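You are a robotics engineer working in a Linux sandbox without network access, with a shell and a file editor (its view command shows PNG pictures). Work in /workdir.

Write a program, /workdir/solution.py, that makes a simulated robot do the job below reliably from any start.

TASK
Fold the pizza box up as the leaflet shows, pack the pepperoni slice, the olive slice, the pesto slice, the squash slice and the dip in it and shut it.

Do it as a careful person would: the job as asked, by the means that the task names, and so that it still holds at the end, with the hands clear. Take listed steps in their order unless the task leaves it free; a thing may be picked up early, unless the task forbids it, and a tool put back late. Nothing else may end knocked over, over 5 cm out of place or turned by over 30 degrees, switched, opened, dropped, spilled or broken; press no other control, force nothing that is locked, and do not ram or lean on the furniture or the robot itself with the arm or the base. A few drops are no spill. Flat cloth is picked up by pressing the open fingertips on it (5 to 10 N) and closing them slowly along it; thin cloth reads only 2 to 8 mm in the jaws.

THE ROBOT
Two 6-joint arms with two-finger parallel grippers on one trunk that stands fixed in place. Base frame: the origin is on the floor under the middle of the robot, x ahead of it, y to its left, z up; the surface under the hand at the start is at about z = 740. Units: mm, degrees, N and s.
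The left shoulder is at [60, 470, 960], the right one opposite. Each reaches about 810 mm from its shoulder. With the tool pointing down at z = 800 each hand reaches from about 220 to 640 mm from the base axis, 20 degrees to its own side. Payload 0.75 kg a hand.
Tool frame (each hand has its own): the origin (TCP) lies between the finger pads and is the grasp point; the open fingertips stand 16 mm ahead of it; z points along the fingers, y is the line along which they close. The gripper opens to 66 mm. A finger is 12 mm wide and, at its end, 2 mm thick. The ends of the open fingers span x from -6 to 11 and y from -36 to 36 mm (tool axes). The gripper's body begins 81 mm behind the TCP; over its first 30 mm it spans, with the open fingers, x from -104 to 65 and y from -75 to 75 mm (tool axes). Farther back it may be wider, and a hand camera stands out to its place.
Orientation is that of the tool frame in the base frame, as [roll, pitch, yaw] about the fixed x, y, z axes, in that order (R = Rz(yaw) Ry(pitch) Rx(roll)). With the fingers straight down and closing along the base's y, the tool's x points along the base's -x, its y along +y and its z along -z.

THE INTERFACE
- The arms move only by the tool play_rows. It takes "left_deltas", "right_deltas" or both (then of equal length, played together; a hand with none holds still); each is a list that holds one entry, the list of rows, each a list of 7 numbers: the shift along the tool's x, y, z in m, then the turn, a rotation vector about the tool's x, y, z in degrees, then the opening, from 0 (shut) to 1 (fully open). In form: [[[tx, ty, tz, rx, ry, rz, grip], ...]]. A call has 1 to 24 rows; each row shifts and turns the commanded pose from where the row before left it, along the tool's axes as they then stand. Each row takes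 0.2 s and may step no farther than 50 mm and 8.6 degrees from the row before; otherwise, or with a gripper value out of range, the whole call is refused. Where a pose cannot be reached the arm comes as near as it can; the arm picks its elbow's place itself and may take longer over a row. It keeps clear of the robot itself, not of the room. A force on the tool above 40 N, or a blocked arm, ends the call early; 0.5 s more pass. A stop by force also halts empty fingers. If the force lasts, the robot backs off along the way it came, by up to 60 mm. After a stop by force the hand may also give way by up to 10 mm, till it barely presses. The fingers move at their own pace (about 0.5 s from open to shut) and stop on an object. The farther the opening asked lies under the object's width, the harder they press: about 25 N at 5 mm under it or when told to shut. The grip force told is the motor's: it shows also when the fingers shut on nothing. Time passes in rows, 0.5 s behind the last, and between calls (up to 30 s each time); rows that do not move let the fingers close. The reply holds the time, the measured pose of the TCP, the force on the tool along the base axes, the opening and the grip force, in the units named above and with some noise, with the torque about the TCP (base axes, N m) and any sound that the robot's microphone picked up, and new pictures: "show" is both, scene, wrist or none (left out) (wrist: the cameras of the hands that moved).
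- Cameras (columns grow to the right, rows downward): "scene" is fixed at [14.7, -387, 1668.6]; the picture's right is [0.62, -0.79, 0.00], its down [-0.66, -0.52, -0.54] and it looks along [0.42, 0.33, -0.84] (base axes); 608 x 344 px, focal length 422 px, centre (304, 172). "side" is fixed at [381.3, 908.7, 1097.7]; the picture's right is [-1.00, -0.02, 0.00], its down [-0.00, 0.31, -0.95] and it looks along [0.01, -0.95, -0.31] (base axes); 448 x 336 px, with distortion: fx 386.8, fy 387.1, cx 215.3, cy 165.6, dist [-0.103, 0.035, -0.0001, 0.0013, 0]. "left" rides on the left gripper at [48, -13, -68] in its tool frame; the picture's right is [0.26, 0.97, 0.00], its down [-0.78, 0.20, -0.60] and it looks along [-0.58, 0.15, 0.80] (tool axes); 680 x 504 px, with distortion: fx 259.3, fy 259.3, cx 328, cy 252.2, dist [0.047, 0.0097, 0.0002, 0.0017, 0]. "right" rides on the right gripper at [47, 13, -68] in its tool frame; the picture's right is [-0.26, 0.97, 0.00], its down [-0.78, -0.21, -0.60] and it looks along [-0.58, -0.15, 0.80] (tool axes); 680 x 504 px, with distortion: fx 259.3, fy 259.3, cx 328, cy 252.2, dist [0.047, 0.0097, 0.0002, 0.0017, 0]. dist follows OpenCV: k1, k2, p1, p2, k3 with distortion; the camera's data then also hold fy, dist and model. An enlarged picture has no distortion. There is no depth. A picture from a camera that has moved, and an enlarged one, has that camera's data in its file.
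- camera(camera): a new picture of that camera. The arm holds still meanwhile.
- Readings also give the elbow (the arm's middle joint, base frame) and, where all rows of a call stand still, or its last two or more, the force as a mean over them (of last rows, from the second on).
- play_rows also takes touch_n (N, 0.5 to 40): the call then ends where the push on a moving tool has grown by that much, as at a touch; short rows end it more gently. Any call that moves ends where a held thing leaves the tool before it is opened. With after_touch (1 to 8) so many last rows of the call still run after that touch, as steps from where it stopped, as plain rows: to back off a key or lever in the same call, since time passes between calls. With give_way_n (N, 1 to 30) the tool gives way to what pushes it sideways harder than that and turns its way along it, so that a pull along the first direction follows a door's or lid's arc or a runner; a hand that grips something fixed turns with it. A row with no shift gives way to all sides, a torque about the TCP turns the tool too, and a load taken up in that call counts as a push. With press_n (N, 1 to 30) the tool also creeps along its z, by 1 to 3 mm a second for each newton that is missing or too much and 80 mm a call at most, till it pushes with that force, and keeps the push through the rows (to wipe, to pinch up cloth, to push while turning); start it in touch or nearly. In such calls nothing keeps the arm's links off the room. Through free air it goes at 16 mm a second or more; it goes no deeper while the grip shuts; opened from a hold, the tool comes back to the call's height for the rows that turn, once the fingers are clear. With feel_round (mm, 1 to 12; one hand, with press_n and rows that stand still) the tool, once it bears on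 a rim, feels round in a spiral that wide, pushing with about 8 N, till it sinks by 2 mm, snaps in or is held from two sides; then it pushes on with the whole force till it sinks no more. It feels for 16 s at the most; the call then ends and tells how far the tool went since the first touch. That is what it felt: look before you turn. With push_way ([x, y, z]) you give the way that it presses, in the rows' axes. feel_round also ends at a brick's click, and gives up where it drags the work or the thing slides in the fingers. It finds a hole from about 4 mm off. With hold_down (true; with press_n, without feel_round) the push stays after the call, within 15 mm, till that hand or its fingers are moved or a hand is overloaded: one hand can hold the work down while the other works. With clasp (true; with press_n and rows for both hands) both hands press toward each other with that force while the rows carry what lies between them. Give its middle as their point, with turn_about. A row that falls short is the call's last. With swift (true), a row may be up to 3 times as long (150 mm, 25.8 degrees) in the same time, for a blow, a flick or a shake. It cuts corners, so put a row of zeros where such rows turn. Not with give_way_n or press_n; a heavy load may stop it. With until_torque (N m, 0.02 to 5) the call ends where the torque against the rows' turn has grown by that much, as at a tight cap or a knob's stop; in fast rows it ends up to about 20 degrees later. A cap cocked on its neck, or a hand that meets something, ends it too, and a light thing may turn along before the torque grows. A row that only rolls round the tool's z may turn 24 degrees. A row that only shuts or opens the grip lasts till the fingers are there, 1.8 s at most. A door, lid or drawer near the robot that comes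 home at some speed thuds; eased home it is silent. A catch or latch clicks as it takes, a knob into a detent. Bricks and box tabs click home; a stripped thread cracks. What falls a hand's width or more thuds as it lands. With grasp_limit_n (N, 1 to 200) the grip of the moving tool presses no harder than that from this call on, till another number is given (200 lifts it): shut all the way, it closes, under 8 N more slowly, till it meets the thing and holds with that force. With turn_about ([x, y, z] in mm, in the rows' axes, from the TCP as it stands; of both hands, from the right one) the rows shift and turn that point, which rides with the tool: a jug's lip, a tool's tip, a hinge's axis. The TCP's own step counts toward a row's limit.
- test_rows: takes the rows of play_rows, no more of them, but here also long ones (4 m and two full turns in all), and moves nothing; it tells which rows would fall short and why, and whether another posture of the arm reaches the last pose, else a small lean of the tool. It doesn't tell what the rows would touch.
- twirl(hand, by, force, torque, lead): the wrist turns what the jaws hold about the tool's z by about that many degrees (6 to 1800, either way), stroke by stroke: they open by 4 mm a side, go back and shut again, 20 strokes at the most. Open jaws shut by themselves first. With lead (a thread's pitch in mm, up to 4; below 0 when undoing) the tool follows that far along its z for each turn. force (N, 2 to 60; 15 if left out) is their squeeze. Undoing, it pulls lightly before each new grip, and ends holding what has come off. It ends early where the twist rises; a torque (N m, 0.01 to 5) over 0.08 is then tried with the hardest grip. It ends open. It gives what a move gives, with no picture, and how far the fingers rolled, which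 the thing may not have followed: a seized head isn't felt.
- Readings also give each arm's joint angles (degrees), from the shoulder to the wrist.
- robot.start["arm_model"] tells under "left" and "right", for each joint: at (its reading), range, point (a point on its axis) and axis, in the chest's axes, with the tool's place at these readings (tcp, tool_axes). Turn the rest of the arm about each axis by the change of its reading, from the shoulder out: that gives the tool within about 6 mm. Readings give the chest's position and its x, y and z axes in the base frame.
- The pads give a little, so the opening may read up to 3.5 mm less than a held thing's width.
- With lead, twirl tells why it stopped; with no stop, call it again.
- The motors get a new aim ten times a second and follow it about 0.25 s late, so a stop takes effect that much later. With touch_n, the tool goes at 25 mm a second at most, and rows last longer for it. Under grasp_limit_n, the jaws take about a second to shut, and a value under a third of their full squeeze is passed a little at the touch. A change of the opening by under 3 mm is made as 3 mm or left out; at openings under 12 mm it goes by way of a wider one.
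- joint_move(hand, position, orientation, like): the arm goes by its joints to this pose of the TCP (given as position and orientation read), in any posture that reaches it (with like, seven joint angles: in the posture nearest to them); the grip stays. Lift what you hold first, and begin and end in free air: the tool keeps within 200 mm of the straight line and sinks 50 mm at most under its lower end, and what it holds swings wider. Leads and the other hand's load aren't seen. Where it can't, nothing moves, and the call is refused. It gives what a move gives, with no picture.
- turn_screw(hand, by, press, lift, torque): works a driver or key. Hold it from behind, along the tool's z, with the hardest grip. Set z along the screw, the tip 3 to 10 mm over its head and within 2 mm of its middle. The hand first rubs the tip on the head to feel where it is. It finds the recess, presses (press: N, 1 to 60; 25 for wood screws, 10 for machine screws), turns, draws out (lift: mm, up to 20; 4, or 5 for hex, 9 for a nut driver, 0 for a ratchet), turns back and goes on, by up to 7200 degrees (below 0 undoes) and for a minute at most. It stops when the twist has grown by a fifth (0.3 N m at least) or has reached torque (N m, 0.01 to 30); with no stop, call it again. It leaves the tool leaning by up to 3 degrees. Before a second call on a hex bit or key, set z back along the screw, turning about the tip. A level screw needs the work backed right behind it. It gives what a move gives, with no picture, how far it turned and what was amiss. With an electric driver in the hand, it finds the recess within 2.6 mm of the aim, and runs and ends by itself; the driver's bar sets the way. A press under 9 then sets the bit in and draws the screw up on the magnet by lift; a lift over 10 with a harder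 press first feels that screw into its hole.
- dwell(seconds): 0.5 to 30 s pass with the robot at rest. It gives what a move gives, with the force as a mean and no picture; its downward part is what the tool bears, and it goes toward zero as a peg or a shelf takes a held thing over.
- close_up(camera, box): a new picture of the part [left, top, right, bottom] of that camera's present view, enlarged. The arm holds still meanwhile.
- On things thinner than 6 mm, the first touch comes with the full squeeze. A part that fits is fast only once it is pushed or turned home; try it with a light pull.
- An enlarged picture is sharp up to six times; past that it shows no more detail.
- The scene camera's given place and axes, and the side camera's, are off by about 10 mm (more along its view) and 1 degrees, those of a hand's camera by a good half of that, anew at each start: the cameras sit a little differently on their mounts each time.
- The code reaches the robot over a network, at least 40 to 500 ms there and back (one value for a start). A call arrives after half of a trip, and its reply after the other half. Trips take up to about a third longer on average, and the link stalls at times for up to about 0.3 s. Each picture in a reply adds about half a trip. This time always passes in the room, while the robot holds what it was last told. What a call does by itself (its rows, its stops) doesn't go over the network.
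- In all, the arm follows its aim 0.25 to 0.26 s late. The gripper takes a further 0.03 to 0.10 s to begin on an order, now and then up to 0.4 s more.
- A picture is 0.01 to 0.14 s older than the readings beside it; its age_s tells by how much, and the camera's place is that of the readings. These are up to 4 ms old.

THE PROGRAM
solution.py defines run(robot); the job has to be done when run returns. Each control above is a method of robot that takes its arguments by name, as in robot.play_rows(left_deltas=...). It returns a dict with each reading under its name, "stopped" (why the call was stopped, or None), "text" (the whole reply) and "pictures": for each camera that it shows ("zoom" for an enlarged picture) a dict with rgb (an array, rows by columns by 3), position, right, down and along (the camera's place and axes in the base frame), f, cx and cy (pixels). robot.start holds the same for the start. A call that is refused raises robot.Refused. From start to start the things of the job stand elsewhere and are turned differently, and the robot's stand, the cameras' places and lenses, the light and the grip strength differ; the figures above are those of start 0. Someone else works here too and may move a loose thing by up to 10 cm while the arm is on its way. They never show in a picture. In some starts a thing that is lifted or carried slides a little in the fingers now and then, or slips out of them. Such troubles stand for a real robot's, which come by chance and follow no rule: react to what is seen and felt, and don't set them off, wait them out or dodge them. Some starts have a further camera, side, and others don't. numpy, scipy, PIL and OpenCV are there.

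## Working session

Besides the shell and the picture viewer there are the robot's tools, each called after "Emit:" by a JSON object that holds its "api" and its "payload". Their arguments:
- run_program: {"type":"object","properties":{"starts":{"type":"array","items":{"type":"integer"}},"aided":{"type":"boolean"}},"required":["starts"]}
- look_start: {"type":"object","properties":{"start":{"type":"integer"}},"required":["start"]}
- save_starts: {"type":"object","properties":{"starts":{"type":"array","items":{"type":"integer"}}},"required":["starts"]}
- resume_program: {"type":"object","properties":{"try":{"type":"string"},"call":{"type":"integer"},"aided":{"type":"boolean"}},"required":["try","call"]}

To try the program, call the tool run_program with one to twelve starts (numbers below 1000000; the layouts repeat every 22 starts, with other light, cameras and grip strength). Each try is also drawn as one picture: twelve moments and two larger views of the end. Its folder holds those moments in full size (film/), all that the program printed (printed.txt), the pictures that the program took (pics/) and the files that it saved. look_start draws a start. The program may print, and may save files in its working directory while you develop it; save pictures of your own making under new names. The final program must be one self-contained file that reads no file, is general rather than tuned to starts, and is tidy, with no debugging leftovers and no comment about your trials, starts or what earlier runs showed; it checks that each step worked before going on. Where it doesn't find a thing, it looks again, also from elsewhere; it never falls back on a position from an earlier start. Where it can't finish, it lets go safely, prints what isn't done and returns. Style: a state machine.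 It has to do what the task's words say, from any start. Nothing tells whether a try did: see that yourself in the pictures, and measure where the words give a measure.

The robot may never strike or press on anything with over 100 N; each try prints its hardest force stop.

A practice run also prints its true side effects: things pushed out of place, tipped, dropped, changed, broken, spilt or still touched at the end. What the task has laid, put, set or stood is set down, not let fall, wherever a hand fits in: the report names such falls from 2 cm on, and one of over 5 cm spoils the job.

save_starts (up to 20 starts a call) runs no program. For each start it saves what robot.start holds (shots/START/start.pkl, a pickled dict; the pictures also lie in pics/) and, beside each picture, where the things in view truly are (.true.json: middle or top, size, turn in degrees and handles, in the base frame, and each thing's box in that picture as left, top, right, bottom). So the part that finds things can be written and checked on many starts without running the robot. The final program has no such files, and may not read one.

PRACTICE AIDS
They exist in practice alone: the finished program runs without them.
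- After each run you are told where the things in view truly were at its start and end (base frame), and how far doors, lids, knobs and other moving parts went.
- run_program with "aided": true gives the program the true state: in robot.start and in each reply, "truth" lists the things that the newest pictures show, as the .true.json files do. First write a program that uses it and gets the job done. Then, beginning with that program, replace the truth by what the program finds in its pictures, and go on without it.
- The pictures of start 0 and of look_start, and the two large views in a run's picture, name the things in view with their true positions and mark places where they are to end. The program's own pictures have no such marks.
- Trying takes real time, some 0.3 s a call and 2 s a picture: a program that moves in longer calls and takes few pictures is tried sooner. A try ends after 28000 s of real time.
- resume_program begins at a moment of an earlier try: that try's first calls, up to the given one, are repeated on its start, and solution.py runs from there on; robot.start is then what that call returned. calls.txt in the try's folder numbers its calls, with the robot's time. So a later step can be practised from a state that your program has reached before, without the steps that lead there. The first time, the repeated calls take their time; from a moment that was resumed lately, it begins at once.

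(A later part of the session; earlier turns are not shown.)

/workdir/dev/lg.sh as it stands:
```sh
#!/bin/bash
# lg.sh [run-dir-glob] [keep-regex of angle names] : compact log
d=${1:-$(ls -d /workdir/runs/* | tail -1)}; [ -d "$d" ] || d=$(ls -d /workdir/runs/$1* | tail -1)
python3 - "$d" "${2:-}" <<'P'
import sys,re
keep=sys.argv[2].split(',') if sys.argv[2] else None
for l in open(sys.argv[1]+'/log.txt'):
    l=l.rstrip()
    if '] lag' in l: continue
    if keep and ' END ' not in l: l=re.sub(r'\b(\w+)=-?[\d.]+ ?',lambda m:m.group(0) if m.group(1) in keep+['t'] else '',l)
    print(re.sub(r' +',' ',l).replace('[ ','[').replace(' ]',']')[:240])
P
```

Emit:
{"api": "run_program", "payload": {"starts": [34,33,38,39,40,42,43], "aided": true}}

```text
start 34: the program ran to its end; ended at 1133 s after 533 calls; force stops 0; side effects: none; picture: runs/065_start34/film.png
truly, at the start (base frame, mm): pizza box middle [348.0, 50.0, 741.0], turned 12.0 degrees; pepperoni slice middle [290.0, -301.0, 759.0], turned -97.0 degrees; pizza box inside top [347.0, 51.0, 742.0], turned 12.0 degrees; olive slice middle [283.0, -390.0, 759.0], turned -96.0 degrees; pesto slice middle [397.0, -309.0, 759.0], turned -92.0 degrees; squash slice middle [390.0, -399.0, 759.0], turned -96.0 degrees; dip middle [496.0, -362.0, 760.0], turned -95.0 degrees; pizza box left front ear middle [258.0, -93.0, 741.0], turned to -0.0 degrees (shut 90.0, open 0.0); pizza box left side middle [233.0, 27.0, 741.0], turned to 0.0 degrees (shut 90.0, open 0.0); pizza box front wall middle [372.0, -69.0, 741.0], turned to -0.0 degrees (shut 90.0, open 0.0); pizza box wall top middle [378.0, -96.0, 741.0], turned to -0.0 degrees (shut 90.0, open 0.0); pizza box inner wall middle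 [383.0, -123.0, 741.0], turned to -0.0 degrees (shut 90.0, open 0.0); serving board middle [391.0, -354.0, 745.0], turned -95.0 degrees; pizza box right front ear middle [486.0, -46.0, 741.0], turned to -0.0 degrees (shut 90.0, open 0.0); pizza box left back ear middle [210.0, 145.0, 741.0], turned to 0.0 degrees (shut 90.0, open 0.0); pizza box right side middle [462.0, 73.0, 741.0], turned to 0.0 degrees (shut 90.0, open 0.0)
truly, at the end (base frame, mm): pizza box middle [404.0, -81.0, 741.0], turned 5.0 degrees; pepperoni slice middle [358.0, -25.0, 751.0], turned -82.0 degrees; pizza box inside top [404.0, -80.0, 742.0], turned 5.0 degrees; olive slice middle [366.0, -133.0, 751.0], turned -87.0 degrees; pesto slice middle [442.0, -19.0, 751.0], turned -89.0 degrees; squash slice middle [450.0, -132.0, 751.0], turned -80.0 degrees; dip middle [405.0, -76.0, 753.0], turned 179.0 degrees; serving board middle [391.0, -354.0, 745.0], turned -95.0 degrees; pizza box wall top middle [412.0, -174.0, 792.0], turned to 92.6 degrees (shut 90.0, open 0.0); pizza box left front ear middle [350.0, -179.0, 767.0], turned to 89.6 degrees (shut 90.0, open 0.0); pizza box front wall middle [412.0, -177.0, 767.0], turned to 89.5 degrees (shut 90.0, open 0.0); pizza box inner wall middle [412.0, -171.0, 767.0], turned to 86.6 degrees (shut 90.0, open 0.0); pizza box lid flap middle [411.0, -167.0, 766.0], turned to 86.1 degrees (shut 90.0, open 0.0); pizza box right front ear middle [474.0, -169.0, 767.0], turned to 89.6 degrees (shut 90.0, open 0.0); pizza box left side middle [313.0, -89.0, 767.0], turned to 89.5 degrees (shut 90.0, open 0.0); pizza box left lid wing middle [318.0, -85.0, 769.0], turned to 91.7 degrees (shut 90.0, open 0.0)
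truly, parts that move: pizza box left front ear turns from 90 (shut) to 0 (open) degrees: -0 at the start, -1.7 to 170.5 on the way, 89.6 at the end; pizza box left side turns from 90 (shut) to 0 (open) degrees: 0 at the start, 0 to 136.4 on the way, 89.5 at the end; pizza box front wall turns from 90 (shut) to 0 (open) degrees: -0 at the start, -0.1 to 90.7 on the way, 89.5 at the end; pizza box wall top turns from 90 (shut) to 0 (open) degrees: -0 at the start, -0.1 to 92.6 on the way, 92.6 at the end; pizza box inner wall turns from 90 (shut) to 0 (open) degrees: -0 at the start, -0.1 to 109.4 on the way, 86.6 at the end; pizza box right front ear turns from 90 (shut) to 0 (open) degrees: -0 at the start, -0.4 to 168.8 on the way, 89.6 at the end; pizza box left back ear turns from 90 (shut) to 0 (open) degrees: 0 at the start, -1.7 to 167.2 on the way, 89.9 at the end; pizza box right side turns from 90 (shut) to 0 (open) degrees: 0 at the start, 0 to 135.6 on the way, 89.5 at the end
calls 533 nfe=89.6 ns=89.5 fw=89.5 wt=92.6 iw=86.6 ffe=89.6 nbe=89.9 fs=89.5 bw=87.7 fbe=88.9 lid=93.8 ng=91.7 fg=90.3 lf=86.1

start 33: the program ran to its end; ended at 1052 s after 528 calls; force stops 0; side effects: none; picture: runs/065_start33/film.png
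truly, at the start (base frame, mm): pizza box middle [389.0, 58.0, 741.0], turned -22.0 degrees; pepperoni slice middle [299.0, -259.0, 759.0], turned -93.0 degrees; pizza box inside top [390.0, 59.0, 742.0], turned -22.0 degrees; olive slice middle [297.0, -349.0, 759.0], turned -92.0 degrees; pesto slice middle [407.0, -261.0, 759.0], turned -88.0 degrees; squash slice middle [405.0, -351.0, 759.0], turned -93.0 degrees; dip middle [508.0, -308.0, 760.0], turned -91.0 degrees; pizza box left front ear middle [235.0, -11.0, 741.0], turned to -0.0 degrees (shut 90.0, open 0.0); pizza box front wall middle [343.0, -54.0, 741.0], turned to -0.0 degrees (shut 90.0, open 0.0); pizza box wall top middle [333.0, -80.0, 741.0], turned to -0.0 degrees (shut 90.0, open 0.0); pizza box inner wall middle [322.0, -106.0, 741.0], turned to 0.0 degrees (shut 90.0, open 0.0); pizza box left side middle [281.0, 102.0, 741.0], turned to 0.0 degrees (shut 90.0, open 0.0); pizza box right front ear middle [451.0, -99.0, 741.0], turned to -0.0 degrees (shut 90.0, open 0.0); pizza box right side middle [497.0, 14.0, 741.0], turned to 0.0 degrees (shut 90.0, open 0.0); serving board middle [403.0, -306.0, 745.0], turned -91.0 degrees; pizza box left back ear middle [327.0, 214.0, 741.0], turned to 0.0 degrees (shut 90.0, open 0.0)
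truly, at the end (base frame, mm): pizza box middle [399.0, -72.0, 741.0], turned 1.0 degrees; pepperoni slice middle [355.0, -15.0, 751.0], turned -89.0 degrees; pizza box inside top [399.0, -71.0, 742.0], turned 1.0 degrees; olive slice middle [360.0, -130.0, 751.0], turned -89.0 degrees; pesto slice middle [440.0, -14.0, 751.0], turned -92.0 degrees; squash slice middle [444.0, -124.0, 751.0], turned -84.0 degrees; dip middle [399.0, -70.0, 753.0], turned 179.0 degrees; serving board middle [403.0, -306.0, 745.0], turned -91.0 degrees; pizza box wall top middle [401.0, -165.0, 792.0], turned to 93.2 degrees (shut 90.0, open 0.0); pizza box left front ear middle [339.0, -167.0, 767.0], turned to 89.6 degrees (shut 90.0, open 0.0); pizza box front wall middle [401.0, -168.0, 767.0], turned to 89.5 degrees (shut 90.0, open 0.0); pizza box inner wall middle [401.0, -162.0, 767.0], turned to 86.0 degrees (shut 90.0, open 0.0); pizza box lid flap middle [401.0, -158.0, 764.0], turned to 85.6 degrees (shut 90.0, open 0.0); pizza box right front ear middle [463.0, -164.0, 767.0], turned to 89.6 degrees (shut 90.0, open 0.0); pizza box left side middle [308.0, -75.0, 767.0], turned to 89.5 degrees (shut 90.0, open 0.0); pizza box left lid wing middle [311.0, -71.0, 768.0], turned to 88.2 degrees (shut 90.0, open 0.0)
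truly, parts that move: pizza box left front ear turns from 90 (shut) to 0 (open) degrees: -0 at the start, -14.7 to 165.9 on the way, 89.6 at the end; pizza box front wall turns from 90 (shut) to 0 (open) degrees: -0 at the start, -0.1 to 90.6 on the way, 89.5 at the end; pizza box wall top turns from 90 (shut) to 0 (open) degrees: -0 at the start, -0.3 to 93.2 on the way, 93.2 at the end; pizza box inner wall turns from 90 (shut) to 0 (open) degrees: 0 at the start, 0 to 109.9 on the way, 86 at the end; pizza box left side turns from 90 (shut) to 0 (open) degrees: 0 at the start, 0 to 143 on the way, 89.5 at the end; pizza box right front ear turns from 90 (shut) to 0 (open) degrees: -0 at the start, -2.9 to 168.2 on the way, 89.6 at the end; pizza box right side turns from 90 (shut) to 0 (open) degrees: 0 at the start, 0 to 137.1 on the way, 89.5 at the end; pizza box left back ear turns from 90 (shut) to 0 (open) degrees: 0 at the start, -14.7 to 168.2 on the way, 89.5 at the end
calls 528 nfe=89.6 fw=89.5 wt=93.2 iw=86 ns=89.5 ffe=89.6 fs=89.5 nbe=89.5 bw=87.7 ng=88.2 lid=94.2 fg=91.4 fbe=89.4 lf=85.6

start 38: the program ran to its end; ended at 1127 s after 541 calls; force stops 0; side effects: none; picture: runs/065_start38/film.png
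truly, at the start (base frame, mm): pizza box middle [438.0, 30.0, 741.0], turned -8.0 degrees; pepperoni slice middle [307.0, -258.0, 759.0], turned -98.0 degrees; pizza box inside top [438.0, 32.0, 742.0], turned -8.0 degrees; olive slice middle [298.0, -347.0, 759.0], turned -96.0 degrees; pesto slice middle [414.0, -268.0, 759.0], turned -93.0 degrees; squash slice middle [406.0, -358.0, 759.0], turned -97.0 degrees; dip middle [512.0, -323.0, 760.0], turned -95.0 degrees; pizza box left front ear middle [305.0, -74.0, 741.0], turned to -0.0 degrees (shut 90.0, open 0.0); pizza box left side middle [323.0, 47.0, 741.0], turned to 0.0 degrees (shut 90.0, open 0.0); pizza box front wall middle [421.0, -90.0, 741.0], turned to -0.0 degrees (shut 90.0, open 0.0); pizza box wall top middle [417.0, -117.0, 741.0], turned to -0.0 degrees (shut 90.0, open 0.0); pizza box inner wall middle [413.0, -145.0, 741.0], turned to 0.0 degrees (shut 90.0, open 0.0); pizza box left back ear middle [340.0, 166.0, 741.0], turned to 0.0 degrees (shut 90.0, open 0.0); serving board middle [407.0, -313.0, 745.0], turned -95.0 degrees; pizza box back wall middle [455.0, 150.0, 741.0], turned to -0.0 degrees (shut 90.0, open 0.0); pizza box right front ear middle [536.0, -107.0, 741.0], turned to -0.0 degrees (shut 90.0, open 0.0)
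truly, at the end (base frame, mm): pizza box middle [408.0, -82.0, 741.0], turned 3.0 degrees; pepperoni slice middle [364.0, -23.0, 751.0], turned -85.0 degrees; pizza box inside top [408.0, -80.0, 742.0], turned 3.0 degrees; olive slice middle [370.0, -137.0, 751.0], turned -87.0 degrees; pesto slice middle [446.0, -22.0, 751.0], turned -93.0 degrees; squash slice middle [453.0, -133.0, 751.0], turned -83.0 degrees; dip middle [408.0, -78.0, 753.0], turned 177.0 degrees; serving board middle [407.0, -313.0, 745.0], turned -95.0 degrees; pizza box wall top middle [412.0, -175.0, 792.0], turned to 93.1 degrees (shut 90.0, open 0.0); pizza box left front ear middle [351.0, -177.0, 766.0], turned to 89.6 degrees (shut 90.0, open 0.0); pizza box front wall middle [412.0, -178.0, 767.0], turned to 89.5 degrees (shut 90.0, open 0.0); pizza box lid flap middle [412.0, -167.0, 770.0], turned to 87.2 degrees (shut 90.0, open 0.0); pizza box inner wall middle [412.0, -171.0, 767.0], turned to 86.1 degrees (shut 90.0, open 0.0); pizza box right front ear middle [474.0, -172.0, 767.0], turned to 89.6 degrees (shut 90.0, open 0.0); pizza box left lid wing middle [320.0, -83.0, 772.0], turned to 88.5 degrees (shut 90.0, open 0.0); pizza box left side middle [317.0, -86.0, 767.0], turned to 91.1 degrees (shut 90.0, open 0.0)
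truly, parts that move: pizza box left front ear turns from 90 (shut) to 0 (open) degrees: -0 at the start, -14.8 to 166.5 on the way, 89.6 at the end; pizza box left side turns from 90 (shut) to 0 (open) degrees: 0 at the start, 0 to 143.1 on the way, 91.1 at the end; pizza box front wall turns from 90 (shut) to 0 (open) degrees: -0 at the start, -0.1 to 90.6 on the way, 89.5 at the end; pizza box wall top turns from 90 (shut) to 0 (open) degrees: -0 at the start, -0.2 to 93.2 on the way, 93.1 at the end; pizza box inner wall turns from 90 (shut) to 0 (open) degrees: 0 at the start, 0 to 109.9 on the way, 86.1 at the end; pizza box left back ear turns from 90 (shut) to 0 (open) degrees: 0 at the start, -14.8 to 165.1 on the way, 89.7 at the end; pizza box back wall turns from 90 (shut) to 0 (open) degrees: -0 at the start, -1.2 to 25.4 on the way, 25.1 at the end; pizza box right front ear turns from 90 (shut) to 0 (open) degrees: -0 at the start, -3.1 to 167.2 on the way, 89.6 at the end
calls 541 nfe=89.6 ns=91.1 fw=89.5 wt=93.1 iw=86.1 nbe=89.7 bw=25.1 ffe=89.6 ng=88.5 lid=92.5 fbe=89 fg=90.2 lf=87.2 fs=89.5

start 39: the program ran to its end; ended at 1131 s after 547 calls; force stops 0; side effects: none; picture: runs/065_start39/film.png
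truly, at the start (base frame, mm): pizza box middle [467.0, 40.0, 741.0], turned 5.0 degrees; pepperoni slice middle [331.0, -249.0, 759.0], turned -101.0 degrees; pizza box inside top [467.0, 42.0, 742.0], turned 5.0 degrees; olive slice middle [317.0, -338.0, 759.0], turned -100.0 degrees; pesto slice middle [438.0, -266.0, 759.0], turned -96.0 degrees; squash slice middle [424.0, -355.0, 759.0], turned -100.0 degrees; dip middle [531.0, -327.0, 760.0], turned -99.0 degrees; pizza box left side middle [351.0, 31.0, 741.0], turned to 0.0 degrees (shut 90.0, open 0.0); pizza box left front ear middle [361.0, -91.0, 741.0], turned to -0.0 degrees (shut 90.0, open 0.0); pizza box front wall middle [476.0, -80.0, 741.0], turned to -0.0 degrees (shut 90.0, open 0.0); pizza box wall top middle [479.0, -108.0, 741.0], turned to -0.0 degrees (shut 90.0, open 0.0); pizza box left back ear middle [341.0, 151.0, 741.0], turned to 0.0 degrees (shut 90.0, open 0.0); serving board middle [428.0, -310.0, 745.0], turned -99.0 degrees; pizza box inner wall middle [481.0, -136.0, 741.0], turned to 0.0 degrees (shut 90.0, open 0.0); pizza box back wall middle [457.0, 161.0, 741.0], turned to -0.0 degrees (shut 90.0, open 0.0); pizza box right side middle [583.0, 49.0, 741.0], turned to 0.0 degrees (shut 90.0, open 0.0)
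truly, at the end (base frame, mm): pizza box middle [406.0, -77.0, 741.0], turned 0.0 degrees; pepperoni slice middle [363.0, -16.0, 751.0], turned -89.0 degrees; pizza box inside top [406.0, -75.0, 742.0], turned 0.0 degrees; olive slice middle [364.0, -128.0, 751.0], turned -90.0 degrees; pesto slice middle [445.0, -18.0, 751.0], turned -92.0 degrees; squash slice middle [446.0, -128.0, 751.0], turned -87.0 degrees; dip middle [407.0, -76.0, 753.0], turned 169.0 degrees; serving board middle [428.0, -310.0, 745.0], turned -99.0 degrees; pizza box wall top middle [406.0, -170.0, 792.0], turned to 91.9 degrees (shut 90.0, open 0.0); pizza box left front ear middle [344.0, -169.0, 767.0], turned to 89.6 degrees (shut 90.0, open 0.0); pizza box front wall middle [406.0, -173.0, 767.0], turned to 89.5 degrees (shut 90.0, open 0.0); pizza box inner wall middle [406.0, -166.0, 767.0], turned to 87.3 degrees (shut 90.0, open 0.0); pizza box lid flap middle [406.0, -162.0, 764.0], turned to 85.5 degrees (shut 90.0, open 0.0); pizza box right front ear middle [468.0, -170.0, 767.0], turned to 89.6 degrees (shut 90.0, open 0.0); pizza box lid middle [406.0, -70.0, 789.0], turned to 94.3 degrees (shut 90.0, open 0.0); pizza box left side middle [315.0, -77.0, 767.0], turned to 89.5 degrees (shut 90.0, open 0.0)
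truly, parts that move: pizza box left side turns from 90 (shut) to 0 (open) degrees: 0 at the start, 0 to 138.7 on the way, 89.5 at the end; pizza box left front ear turns from 90 (shut) to 0 (open) degrees: -0 at the start, -5.9 to 167.2 on the way, 89.6 at the end; pizza box front wall turns from 90 (shut) to 0 (open) degrees: -0 at the start, -0.1 to 90.6 on the way, 89.5 at the end; pizza box wall top turns from 90 (shut) to 0 (open) degrees: -0 at the start, -0.1 to 91.9 on the way, 91.9 at the end; pizza box left back ear turns from 90 (shut) to 0 (open) degrees: 0 at the start, -5.9 to 155.8 on the way, 89.5 at the end; pizza box inner wall turns from 90 (shut) to 0 (open) degrees: 0 at the start, 0 to 109.4 on the way, 87.3 at the end; pizza box back wall turns from 90 (shut) to 0 (open) degrees: -0 at the start, -1.2 to 27.5 on the way, 26.4 at the end; pizza box right side turns from 90 (shut) to 0 (open) degrees: 0 at the start, 0 to 136.2 on the way, 89.4 at the end
calls 547 ns=89.5 nfe=89.6 fw=89.5 wt=91.9 nbe=89.5 iw=87.3 bw=26.4 fs=89.4 ng=91 lid=94.3 fbe=89.4 fg=89.9 lf=85.5 ffe=89.6

start 40: the program ran to its end; ended at 1445 s after 656 calls; force stops 0; side effects: none; picture: runs/065_start40/film.png
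truly, at the start (base frame, mm): pizza box middle [392.0, 27.0, 741.0], turned 15.0 degrees; pepperoni slice middle [326.0, -257.0, 759.0], turned -94.0 degrees; pizza box inside top [392.0, 28.0, 742.0], turned 15.0 degrees; olive slice middle [324.0, -347.0, 759.0], turned -92.0 degrees; pesto slice middle [434.0, -260.0, 759.0], turned -89.0 degrees; squash slice middle [432.0, -350.0, 759.0], turned -93.0 degrees; dip middle [535.0, -307.0, 760.0], turned -91.0 degrees; pizza box left side middle [280.0, -3.0, 741.0], turned to 0.0 degrees (shut 90.0, open 0.0); pizza box left front ear middle [311.0, -121.0, 741.0], turned to -0.0 degrees (shut 90.0, open 0.0); pizza box front wall middle [423.0, -90.0, 741.0], turned to -0.0 degrees (shut 90.0, open 0.0); pizza box left back ear middle [249.0, 113.0, 741.0], turned to 0.0 degrees (shut 90.0, open 0.0); pizza box wall top middle [431.0, -117.0, 741.0], turned to -0.0 degrees (shut 90.0, open 0.0); pizza box inner wall middle [438.0, -144.0, 741.0], turned to -0.0 degrees (shut 90.0, open 0.0); pizza box back wall middle [361.0, 144.0, 741.0], turned to -0.0 degrees (shut 90.0, open 0.0); pizza box right side middle [505.0, 57.0, 741.0], turned to 0.0 degrees (shut 90.0, open 0.0); serving board middle [430.0, -305.0, 745.0], turned -91.0 degrees
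truly, at the end (base frame, mm): pizza box middle [402.0, -83.0, 741.0], turned 1.0 degrees; pepperoni slice middle [359.0, -24.0, 751.0], turned -90.0 degrees; pizza box inside top [402.0, -81.0, 742.0], turned 1.0 degrees; olive slice middle [365.0, -137.0, 751.0], turned -87.0 degrees; pesto slice middle [439.0, -21.0, 751.0], turned -91.0 degrees; squash slice middle [447.0, -135.0, 751.0], turned -84.0 degrees; dip middle [404.0, -80.0, 753.0], turned 179.0 degrees; serving board middle [430.0, -305.0, 745.0], turned -91.0 degrees; pizza box wall top middle [404.0, -176.0, 792.0], turned to 88.0 degrees (shut 90.0, open 0.0); pizza box left front ear middle [342.0, -177.0, 767.0], turned to 89.6 degrees (shut 90.0, open 0.0); pizza box front wall middle [404.0, -178.0, 767.0], turned to 89.4 degrees (shut 90.0, open 0.0); pizza box inner wall middle [404.0, -172.0, 767.0], turned to 91.2 degrees (shut 90.0, open 0.0); pizza box lid flap middle [404.0, -168.0, 764.0], turned to 85.5 degrees (shut 90.0, open 0.0); pizza box right front ear middle [466.0, -174.0, 767.0], turned to 89.6 degrees (shut 90.0, open 0.0); pizza box left side middle [310.0, -85.0, 767.0], turned to 89.5 degrees (shut 90.0, open 0.0); pizza box left lid wing middle [314.0, -81.0, 768.0], turned to 89.5 degrees (shut 90.0, open 0.0)
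truly, parts that move: pizza box left side turns from 90 (shut) to 0 (open) degrees: 0 at the start, 0 to 137.8 on the way, 89.5 at the end; pizza box left front ear turns from 90 (shut) to 0 (open) degrees: -0 at the start, -4 to 168.5 on the way, 89.6 at the end; pizza box front wall turns from 90 (shut) to 0 (open) degrees: -0 at the start, -0.1 to 91.7 on the way, 89.4 at the end; pizza box left back ear turns from 90 (shut) to 0 (open) degrees: 0 at the start, -4 to 168.3 on the way, 89.5 at the end; pizza box wall top turns from 90 (shut) to 0 (open) degrees: -0 at the start, -0.2 to 92.2 on the way, 88 at the end; pizza box inner wall turns from 90 (shut) to 0 (open) degrees: -0 at the start, -0 to 109.1 on the way, 91.2 at the end; pizza box back wall turns from 90 (shut) to 0 (open) degrees: -0 at the start, -1.2 to 87.7 on the way, 87.7 at the end; pizza box right side turns from 90 (shut) to 0 (open) degrees: 0 at the start, 0 to 137.5 on the way, 89.1 at the end
fold the near back ear: a move was cut short: stopped in row 9 (left hand): the held thing left the tool
pack the pesto slice: the pesto slice has been moved
pack the dip: a move was cut short: stopped in row 7 (right hand): the held thing left the too
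calls 656 ns=89.5 nfe=89.6 fw=89.4 nbe=89.5 wt=88 iw=91.2 bw=87.7 fs=89.1 ng=89.5 lid=94.3 fbe=88.5 fg=90 lf=85.5 ffe=89.6

start 42: the program ran to its end; ended at 1192 s after 572 calls; force stops 0; side effects: none; picture: runs/065_start42/film.png
truly, at the start (base frame, mm): pizza box middle [430.0, 21.0, 741.0], turned 14.0 degrees; pepperoni slice middle [294.0, -280.0, 759.0], turned -95.0 degrees; pizza box inside top [429.0, 23.0, 742.0], turned 14.0 degrees; olive slice middle [290.0, -370.0, 759.0], turned -94.0 degrees; pesto slice middle [402.0, -285.0, 759.0], turned -90.0 degrees; squash slice middle [397.0, -375.0, 759.0], turned -94.0 degrees; dip middle [501.0, -334.0, 760.0], turned -93.0 degrees; pizza box left side middle [316.0, -6.0, 741.0], turned to 0.0 degrees (shut 90.0, open 0.0); pizza box left back ear middle [288.0, 111.0, 741.0], turned to 0.0 degrees (shut 90.0, open 0.0); pizza box left front ear middle [345.0, -125.0, 741.0], turned to -0.0 degrees (shut 90.0, open 0.0); pizza box back wall middle [401.0, 139.0, 741.0], turned to -0.0 degrees (shut 90.0, open 0.0); pizza box front wall middle [458.0, -96.0, 741.0], turned to -0.0 degrees (shut 90.0, open 0.0); pizza box wall top middle [465.0, -124.0, 741.0], turned to -0.0 degrees (shut 90.0, open 0.0); serving board middle [397.0, -330.0, 745.0], turned -93.0 degrees; pizza box inner wall middle [471.0, -150.0, 741.0], turned to 0.0 degrees (shut 90.0, open 0.0); pizza box left lid wing middle [269.0, 230.0, 741.0], turned to 0.0 degrees (shut 90.0, open 0.0)
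truly, at the end (base frame, mm): pizza box middle [416.0, -91.0, 741.0], turned 3.0 degrees; pepperoni slice middle [367.0, -34.0, 751.0], turned -85.0 degrees; pizza box inside top [416.0, -90.0, 742.0], turned 3.0 degrees; olive slice middle [378.0, -154.0, 751.0], turned -85.0 degrees; pesto slice middle [454.0, -32.0, 751.0], turned -92.0 degrees; squash slice middle [458.0, -143.0, 751.0], turned -81.0 degrees; dip middle [416.0, -80.0, 753.0], turned -180.0 degrees; serving board middle [397.0, -330.0, 745.0], turned -93.0 degrees; pizza box wall top middle [421.0, -184.0, 792.0], turned to 92.5 degrees (shut 90.0, open 0.0); pizza box left front ear middle [359.0, -187.0, 767.0], turned to 89.6 degrees (shut 90.0, open 0.0); pizza box lid flap middle [421.0, -176.0, 783.0], turned to 90.1 degrees (shut 90.0, open 0.0); pizza box front wall middle [421.0, -187.0, 767.0], turned to 89.5 degrees (shut 90.0, open 0.0); pizza box inner wall middle [421.0, -181.0, 767.0], turned to 86.7 degrees (shut 90.0, open 0.0); pizza box right front ear middle [483.0, -180.0, 767.0], turned to 89.6 degrees (shut 90.0, open 0.0); pizza box left lid wing middle [329.0, -94.0, 778.0], turned to 90.1 degrees (shut 90.0, open 0.0); pizza box lid middle [415.0, -84.0, 798.0], turned to 88.7 degrees (shut 90.0, open 0.0)
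truly, parts that move: pizza box left side turns from 90 (shut) to 0 (open) degrees: 0 at the start, 0 to 138.1 on the way, 89.5 at the end; pizza box left back ear turns from 90 (shut) to 0 (open) degrees: 0 at the start, -4.5 to 167.8 on the way, 90.7 at the end; pizza box left front ear turns from 90 (shut) to 0 (open) degrees: -0 at the start, -4.6 to 166.6 on the way, 89.6 at the end; pizza box back wall turns from 90 (shut) to 0 (open) degrees: -0 at the start, -1.2 to 87.4 on the way, 87.4 at the end; pizza box front wall turns from 90 (shut) to 0 (open) degrees: -0 at the start, -0.1 to 90.7 on the way, 89.5 at the end; pizza box wall top turns from 90 (shut) to 0 (open) degrees: -0 at the start, -0.1 to 92.6 on the way, 92.5 at the end; pizza box inner wall turns from 90 (shut) to 0 (open) degrees: 0 at the start, 0 to 109.2 on the way, 86.7 at the end; pizza box left lid wing turns from 90 (shut) to 0 (open) degrees: 0 at the start, 0 to 172 on the way, 90.1 at the end
FAILED shut the lid
calls 572 ns=89.5 nbe=90.7 nfe=89.6 bw=87.4 fw=89.5 wt=92.5 iw=86.7 ng=90.1 lid=88.7 fbe=89.5 fg=91.9 fs=89.5 lf=90.1 ffe=89.6

start 43: the program ran to its end; ended at 1250 s after 529 calls; force stops 0; side effects: none; picture: runs/065_start43/film.png
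truly, at the start (base frame, mm): pizza box middle [456.0, 9.0, 741.0], turned 5.0 degrees; pepperoni slice middle [283.0, -259.0, 759.0], turned -92.0 degrees; pizza box inside top [455.0, 10.0, 742.0], turned 5.0 degrees; olive slice middle [284.0, -349.0, 759.0], turned -90.0 degrees; pesto slice middle [391.0, -258.0, 759.0], turned -87.0 degrees; squash slice middle [392.0, -348.0, 759.0], turned -91.0 degrees; dip middle [493.0, -302.0, 760.0], turned -89.0 degrees; pizza box left side middle [339.0, -1.0, 741.0], turned to 0.0 degrees (shut 90.0, open 0.0); pizza box left front ear middle [350.0, -123.0, 741.0], turned to -0.0 degrees (shut 90.0, open 0.0); pizza box left back ear middle [329.0, 118.0, 741.0], turned to 0.0 degrees (shut 90.0, open 0.0); pizza box front wall middle [466.0, -112.0, 741.0], turned to -0.0 degrees (shut 90.0, open 0.0); pizza box back wall middle [445.0, 129.0, 741.0], turned to -0.0 degrees (shut 90.0, open 0.0); pizza box wall top middle [469.0, -140.0, 741.0], turned to -0.0 degrees (shut 90.0, open 0.0); pizza box inner wall middle [471.0, -167.0, 741.0], turned to 0.0 degrees (shut 90.0, open 0.0); pizza box left lid wing middle [328.0, 240.0, 741.0], turned to 0.0 degrees (shut 90.0, open 0.0); serving board middle [388.0, -303.0, 745.0], turned -89.0 degrees
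truly, at the end (base frame, mm): pizza box middle [399.0, -78.0, 741.0], turned 2.0 degrees; pepperoni slice middle [353.0, -19.0, 751.0], turned -88.0 degrees; pizza box inside top [399.0, -77.0, 742.0], turned 2.0 degrees; olive slice middle [361.0, -135.0, 751.0], turned -87.0 degrees; pesto slice middle [436.0, -16.0, 751.0], turned -90.0 degrees; squash slice middle [437.0, -128.0, 751.0], turned -86.0 degrees; dip middle [397.0, -75.0, 753.0], turned -177.0 degrees; serving board middle [388.0, -303.0, 745.0], turned -89.0 degrees; pizza box wall top middle [402.0, -171.0, 792.0], turned to 91.4 degrees (shut 90.0, open 0.0); pizza box left front ear middle [340.0, -173.0, 766.0], turned to 89.6 degrees (shut 90.0, open 0.0); pizza box front wall middle [402.0, -174.0, 767.0], turned to 89.5 degrees (shut 90.0, open 0.0); pizza box inner wall middle [401.0, -168.0, 767.0], turned to 87.8 degrees (shut 90.0, open 0.0); pizza box lid flap middle [401.0, -164.0, 764.0], turned to 85.8 degrees (shut 90.0, open 0.0); pizza box right front ear middle [464.0, -169.0, 767.0], turned to 89.6 degrees (shut 90.0, open 0.0); pizza box left side middle [308.0, -81.0, 767.0], turned to 90.7 degrees (shut 90.0, open 0.0); pizza box lid middle [398.0, -72.0, 789.0], turned to 94.1 degrees (shut 90.0, open 0.0)
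truly, parts that move: pizza box left side turns from 90 (shut) to 0 (open) degrees: 0 at the start, 0 to 136.4 on the way, 90.7 at the end; pizza box left front ear turns from 90 (shut) to 0 (open) degrees: -0 at the start, -1.6 to 168.5 on the way, 89.6 at the end; pizza box left back ear turns from 90 (shut) to 0 (open) degrees: 0 at the start, -1.6 to 168.1 on the way, 89.8 at the end; pizza box front wall turns from 90 (shut) to 0 (open) degrees: -0 at the start, -0.1 to 90.9 on the way, 89.5 at the end; pizza box back wall turns from 90 (shut) to 0 (open) degrees: -0 at the start, -1.2 to 87.9 on the way, 87.9 at the end; pizza box wall top turns from 90 (shut) to 0 (open) degrees: -0 at the start, -0.1 to 92.1 on the way, 91.4 at the end; pizza box inner wall turns from 90 (shut) to 0 (open) degrees: 0 at the start, -0.2 to 109.7 on the way, 87.8 at the end; pizza box left lid wing turns from 90 (shut) to 0 (open) degrees: 0 at the start, 0 to 172 on the way, 89.4 at the end
calls 529 ns=90.7 nfe=89.6 nbe=89.8 fw=89.5 bw=87.9 wt=91.4 iw=87.8 ng=89.4 lid=94.1 fbe=89.4 fg=91.3 lf=85.8 fs=89.5 ffe=89.6
```

```bash
cd /workdir; python3 dev/sm.py 65; dev/lg.sh runs/065_start42 lid | sed -n '/STATE make/,/END shut/p' | grep -v 'tuck l\|^.\{6\}(' | sed 's/np.float64//g; s/\(\.[0-9]\)[0-9]\{5,\}/\1/g' | cut -c1-130 | head -48
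```

```text
start33 surv:32 find:3 ns:48o2s2 fs:57p2o2s1 fbe:15 nbe:12 ffe:16 nfe:12 fw:24 iwi:45 nw:36s1 fw:35s1 lf:25 bw:19 find:3 pep:20 oli:18 pes:18 squ:21 make:21r2 dip:21 shut:27
start34 surv:32 find:3 ns:36s1 fs:47p2s1 fbe:23s1 nbe:12 ffe:16 nfe:12 fw:20 iwi:45 nw:45o2s2 fw:37s1 lf:29 bw:19 find:3 pep:20 oli:21 pes:21 squ:21 make:27r3 dip:17 shut:27
start38 surv:32 find:3 ns:42o2s1 fs:77p3o2s2 fbe:15 nbe:12 ffe:16 nfe:12 fw:23 iwi:45 nw:42s2 fw:34s1 lf:24 bw:19 find:3 pep:17 oli:18 pes:23 squ:20 make:19r2 dip:15 shut:30
start39 surv:32 find:3 ns:35s1 fs:38s1 fbe:15 nbe:12 ffe:16 nfe:12 fw:22 iwi:55r2 nw:47o2s2 fw:45p2s1 lf:48p2s1 bw:19 find:3 pep:17 oli:18 pes:19 squ:21 make:22r2 dip:21 shut:27
start40 surv:32 find:3 ns:34s1 fs:54p2o2s1 fbe:23s1 nbe!:9 nbe!:43s3 nbe:29s1 ffe:16 nfe:12 fw:21 iwi:45 nw:39o2s1 fw:42s2 lf:25 bw:19 find:3 pep:20 oli:18 pes!:9 pes:27 squ:21 make:30r3 dip!:26 dip:26 shut:30
   low nbe@198:58/151
start42 surv:32 find:3 ns:36s1 fs:44o2s1 fbe:15 nbe:12 ffe:16 nfe:12 fw:23 iwi:45 nw:39o2s1 fw:37s1 lf:26 bw:19 find:3 pep:20 oli:18 pes:21 squ:21 make:29r3 dip:21 shut!:29 shut!:17 shut!:17 shut!:17
start43 surv:32 find:3 ns:34s1 fs:68p3s2 fbe:15 nbe:12 ffe:16 nfe:12 fw:21 iwi:45 nw:44p1.5s1 fw:34s1 lf:27 bw:19 find:3 pep:20 oli:18 pes:22 squ:17 make:21r3 dip:18 shut:28
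[442] STATE make room for the dip t=913
[444] see r 126 138 [401.2 -83.3] 2.6 lid=-0 | T ([405.0, -81.0], 3.0, 0) 
[446] food pepperoni slice 0.23 [354.4 -45.5 742.4] 3 | T [357.0, -44.0, 751.0] -86.0 0
[446] food olive slice 0.30 [358.1 -117.2 742.4] 2 | T [365.0, -116.0, 751.0] -87.0 0
[446] edges [(10.9), (-9.5)]
[451] parted [367. -78.9 751.9] miss [2.1 3.1 4.1] gap 44.3 0.1 F [2. 3. 3.] | 
[454] food pepperoni slice 0.24 [352.1 -25.6 742.4] 5 | T [358.0, -24.0, 751.0] -85.0 0
[454] food olive slice 0.31 [359.6 -132.5 742.4] 3 | T [367.0, -131.0, 751.0] -86.0 0
[454] edges [(32.4), (-24.1)]
[458] parted [368.8 -83.3 745.4] miss [0.2 -1.5 -2.4] gap 46.8 0.1 F [1. 1. -5.] | 
[461] food pepperoni slice 0.24 [352. -24.9 742.4] 4 | T [358.0, -23.0, 751.0] -85.0 0
[461] food olive slice 0.33 [360.9 -143.1 742.4] 4 | T [368.0, -142.0, 751.0] -85.0 0
[461] edges [(32.5), (-34.2)]
[463] food pesto slice 0.12 [435.3 -39.7 742.4] 3 | T [441.0, -38.0, 751.0] -87.0 0
[463] food squash slice 0.20 [438.5 -113.7 742.4] 1 | T [445.0, -112.0, 751.0] -87.0 0
[463] edges [(12.6), (-8.1)]
[468] parted [440.1 -78.1 749.5] miss [0.5 0.4 1.6] gap 45.0 0.1 F [2. 3. 0.] | 
[471] food pesto slice 0.13 [438.3 -23. 742.4] -2 | T [444.0, -21.0, 751.0] -92.0 0
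[471] food squash slice 0.24 [440.3 -132.3 742.4] 8 | T [447.0, -131.0, 751.0] -81.0 0
[471] edges [(32.6), (-31.2)]
[471] END make room for the dip True ([406.0, -80.0], 3.0, 0)
[471] STATE pack the dip t=962
[473] food dip 0.26 [488.7 -335.3 750.] 0 | T [501.0, -334.0, 760.0] -93.0 0
[475] food dip 0.12 [494.7 -336.6 750.] 0 | T [501.0, -334.0, 760.0] -93.0 0
[480] food dip 0.27 [492.7 -337.3 750.] 0 | T [501.0, -334.0, 760.0] -93.0 0
[480] close [491.1 -336.3 780.1] miss [0.3 0.3 0.1] gap 66.0 0.0 F [-8. -3. 1.] | lid=-1.4 
[482] gripped [492.5 -338.9 752.9] miss [-0.8 -1.6 -1.6] gap 46.5 4.5 F [-6. -2. 5.] | lid=-1.4 
[483] carried [344.4 -116.9 813.4] miss [-1.6 -1. -3.] gap 46.5 4.7 F [-7. -11. 1.] | 
[484] food dip 0.53 [10. -2. 0.] 0 | T [352.0, -116.0, 823.0] -90.0 1
[484] see r 102 114 [401.8 -82.] 2.7 lid=-0 | T ([406.0, -80.0], 3.0, 0) 
[489] set [401.7 -69.5 747.4] miss [0.4 -0.4 1.3] gap 46.5 4.3 F [0. 1. 4.] | 
[492] food dip 0.33 [401.3 -73.1 742.4] -87 | T [406.0, -71.0, 753.0] -180.0 0
[492] END pack the dip True ([406.0, -80.0], 3.0, 0)
[492] STATE shut the lid t=996
[495] see l 239 284 [400.7 -79.1] 2.7 lid=-2 | T ([406.0, -80.0], 3.0, 0) lid=-1.4 
[497] see r 96 97 [402.3 -81.7] 2.5 lid=-2 | T ([406.0, -80.0], 3.0, 0) 
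[501] anchor [405.6 -169.9 796.3] miss [-0.5 -0.8 -1.6] gap 65.7 0.5 F [-3. -1. 13.] | 
[503] under o [197.3 -1.7 71.2] i [195.3 -1.7 73.2] miss [-0.9 -1.7 -0.9] gap 2.8 0.0 F [-7. 3. 5.] | lid=-1.2 
[504] upright o [-16.1 3.3 200.6] i [-18.1 3.3 202.5] miss [-1.4 3.3 -3.5] gap 2.8 0.1 F [-8. 9. 0.] | lid=7.5 
[505] lid o [-117.5 3.2 105.6] i [-119.7 3.2 107.8] miss [-1.1 3.2 0.1] gap 3.1 0.9 F [-13. 17. 9.] | lid=65.1 
[514] low o [-129.8 -0.4 61.3] i [-131.6 -0.4 63.1] miss [-1. -0.4 1.4] gap 2.5 0.1 F [-9. 13. 9.] | lid=86.2 
[515] home o [-132.3 -1.2 60.6] i [-132.9 -1.2 61.2] miss [-2.5 -1.2 9.1] gap 0.9 0.0 F [3. -4. 18.] | lid=86.5 
[521] see l 409 425 [408. -80.5] 2.6 lid=88 | T ([411.0, -82.0], 3.0, 0) 
[521] lid height 68.3
[521] END shut the lid False ns=89.5 nbe=89.8 nfe=89.6 bw=26.3 fw=89.5 wt=92.6 iw=86.6 ng=90.1 lid=89.1 fbe=89.5 fg=91.9 fs=89.3 l
```

```bash
cd /workdir; ls; wc -l src/*
```

```text
dev
pics
runs
shots
solution.py
src
start0
summ.py
  137 src/a_geom.py
  132 src/b_pic.py
  187 src/c_box.py
  217 src/d_arms.py
   77 src/e_cal.py
  293 src/f_fold.py
  106 src/g_food.py
  554 src/h_job.py
 1703 total
```

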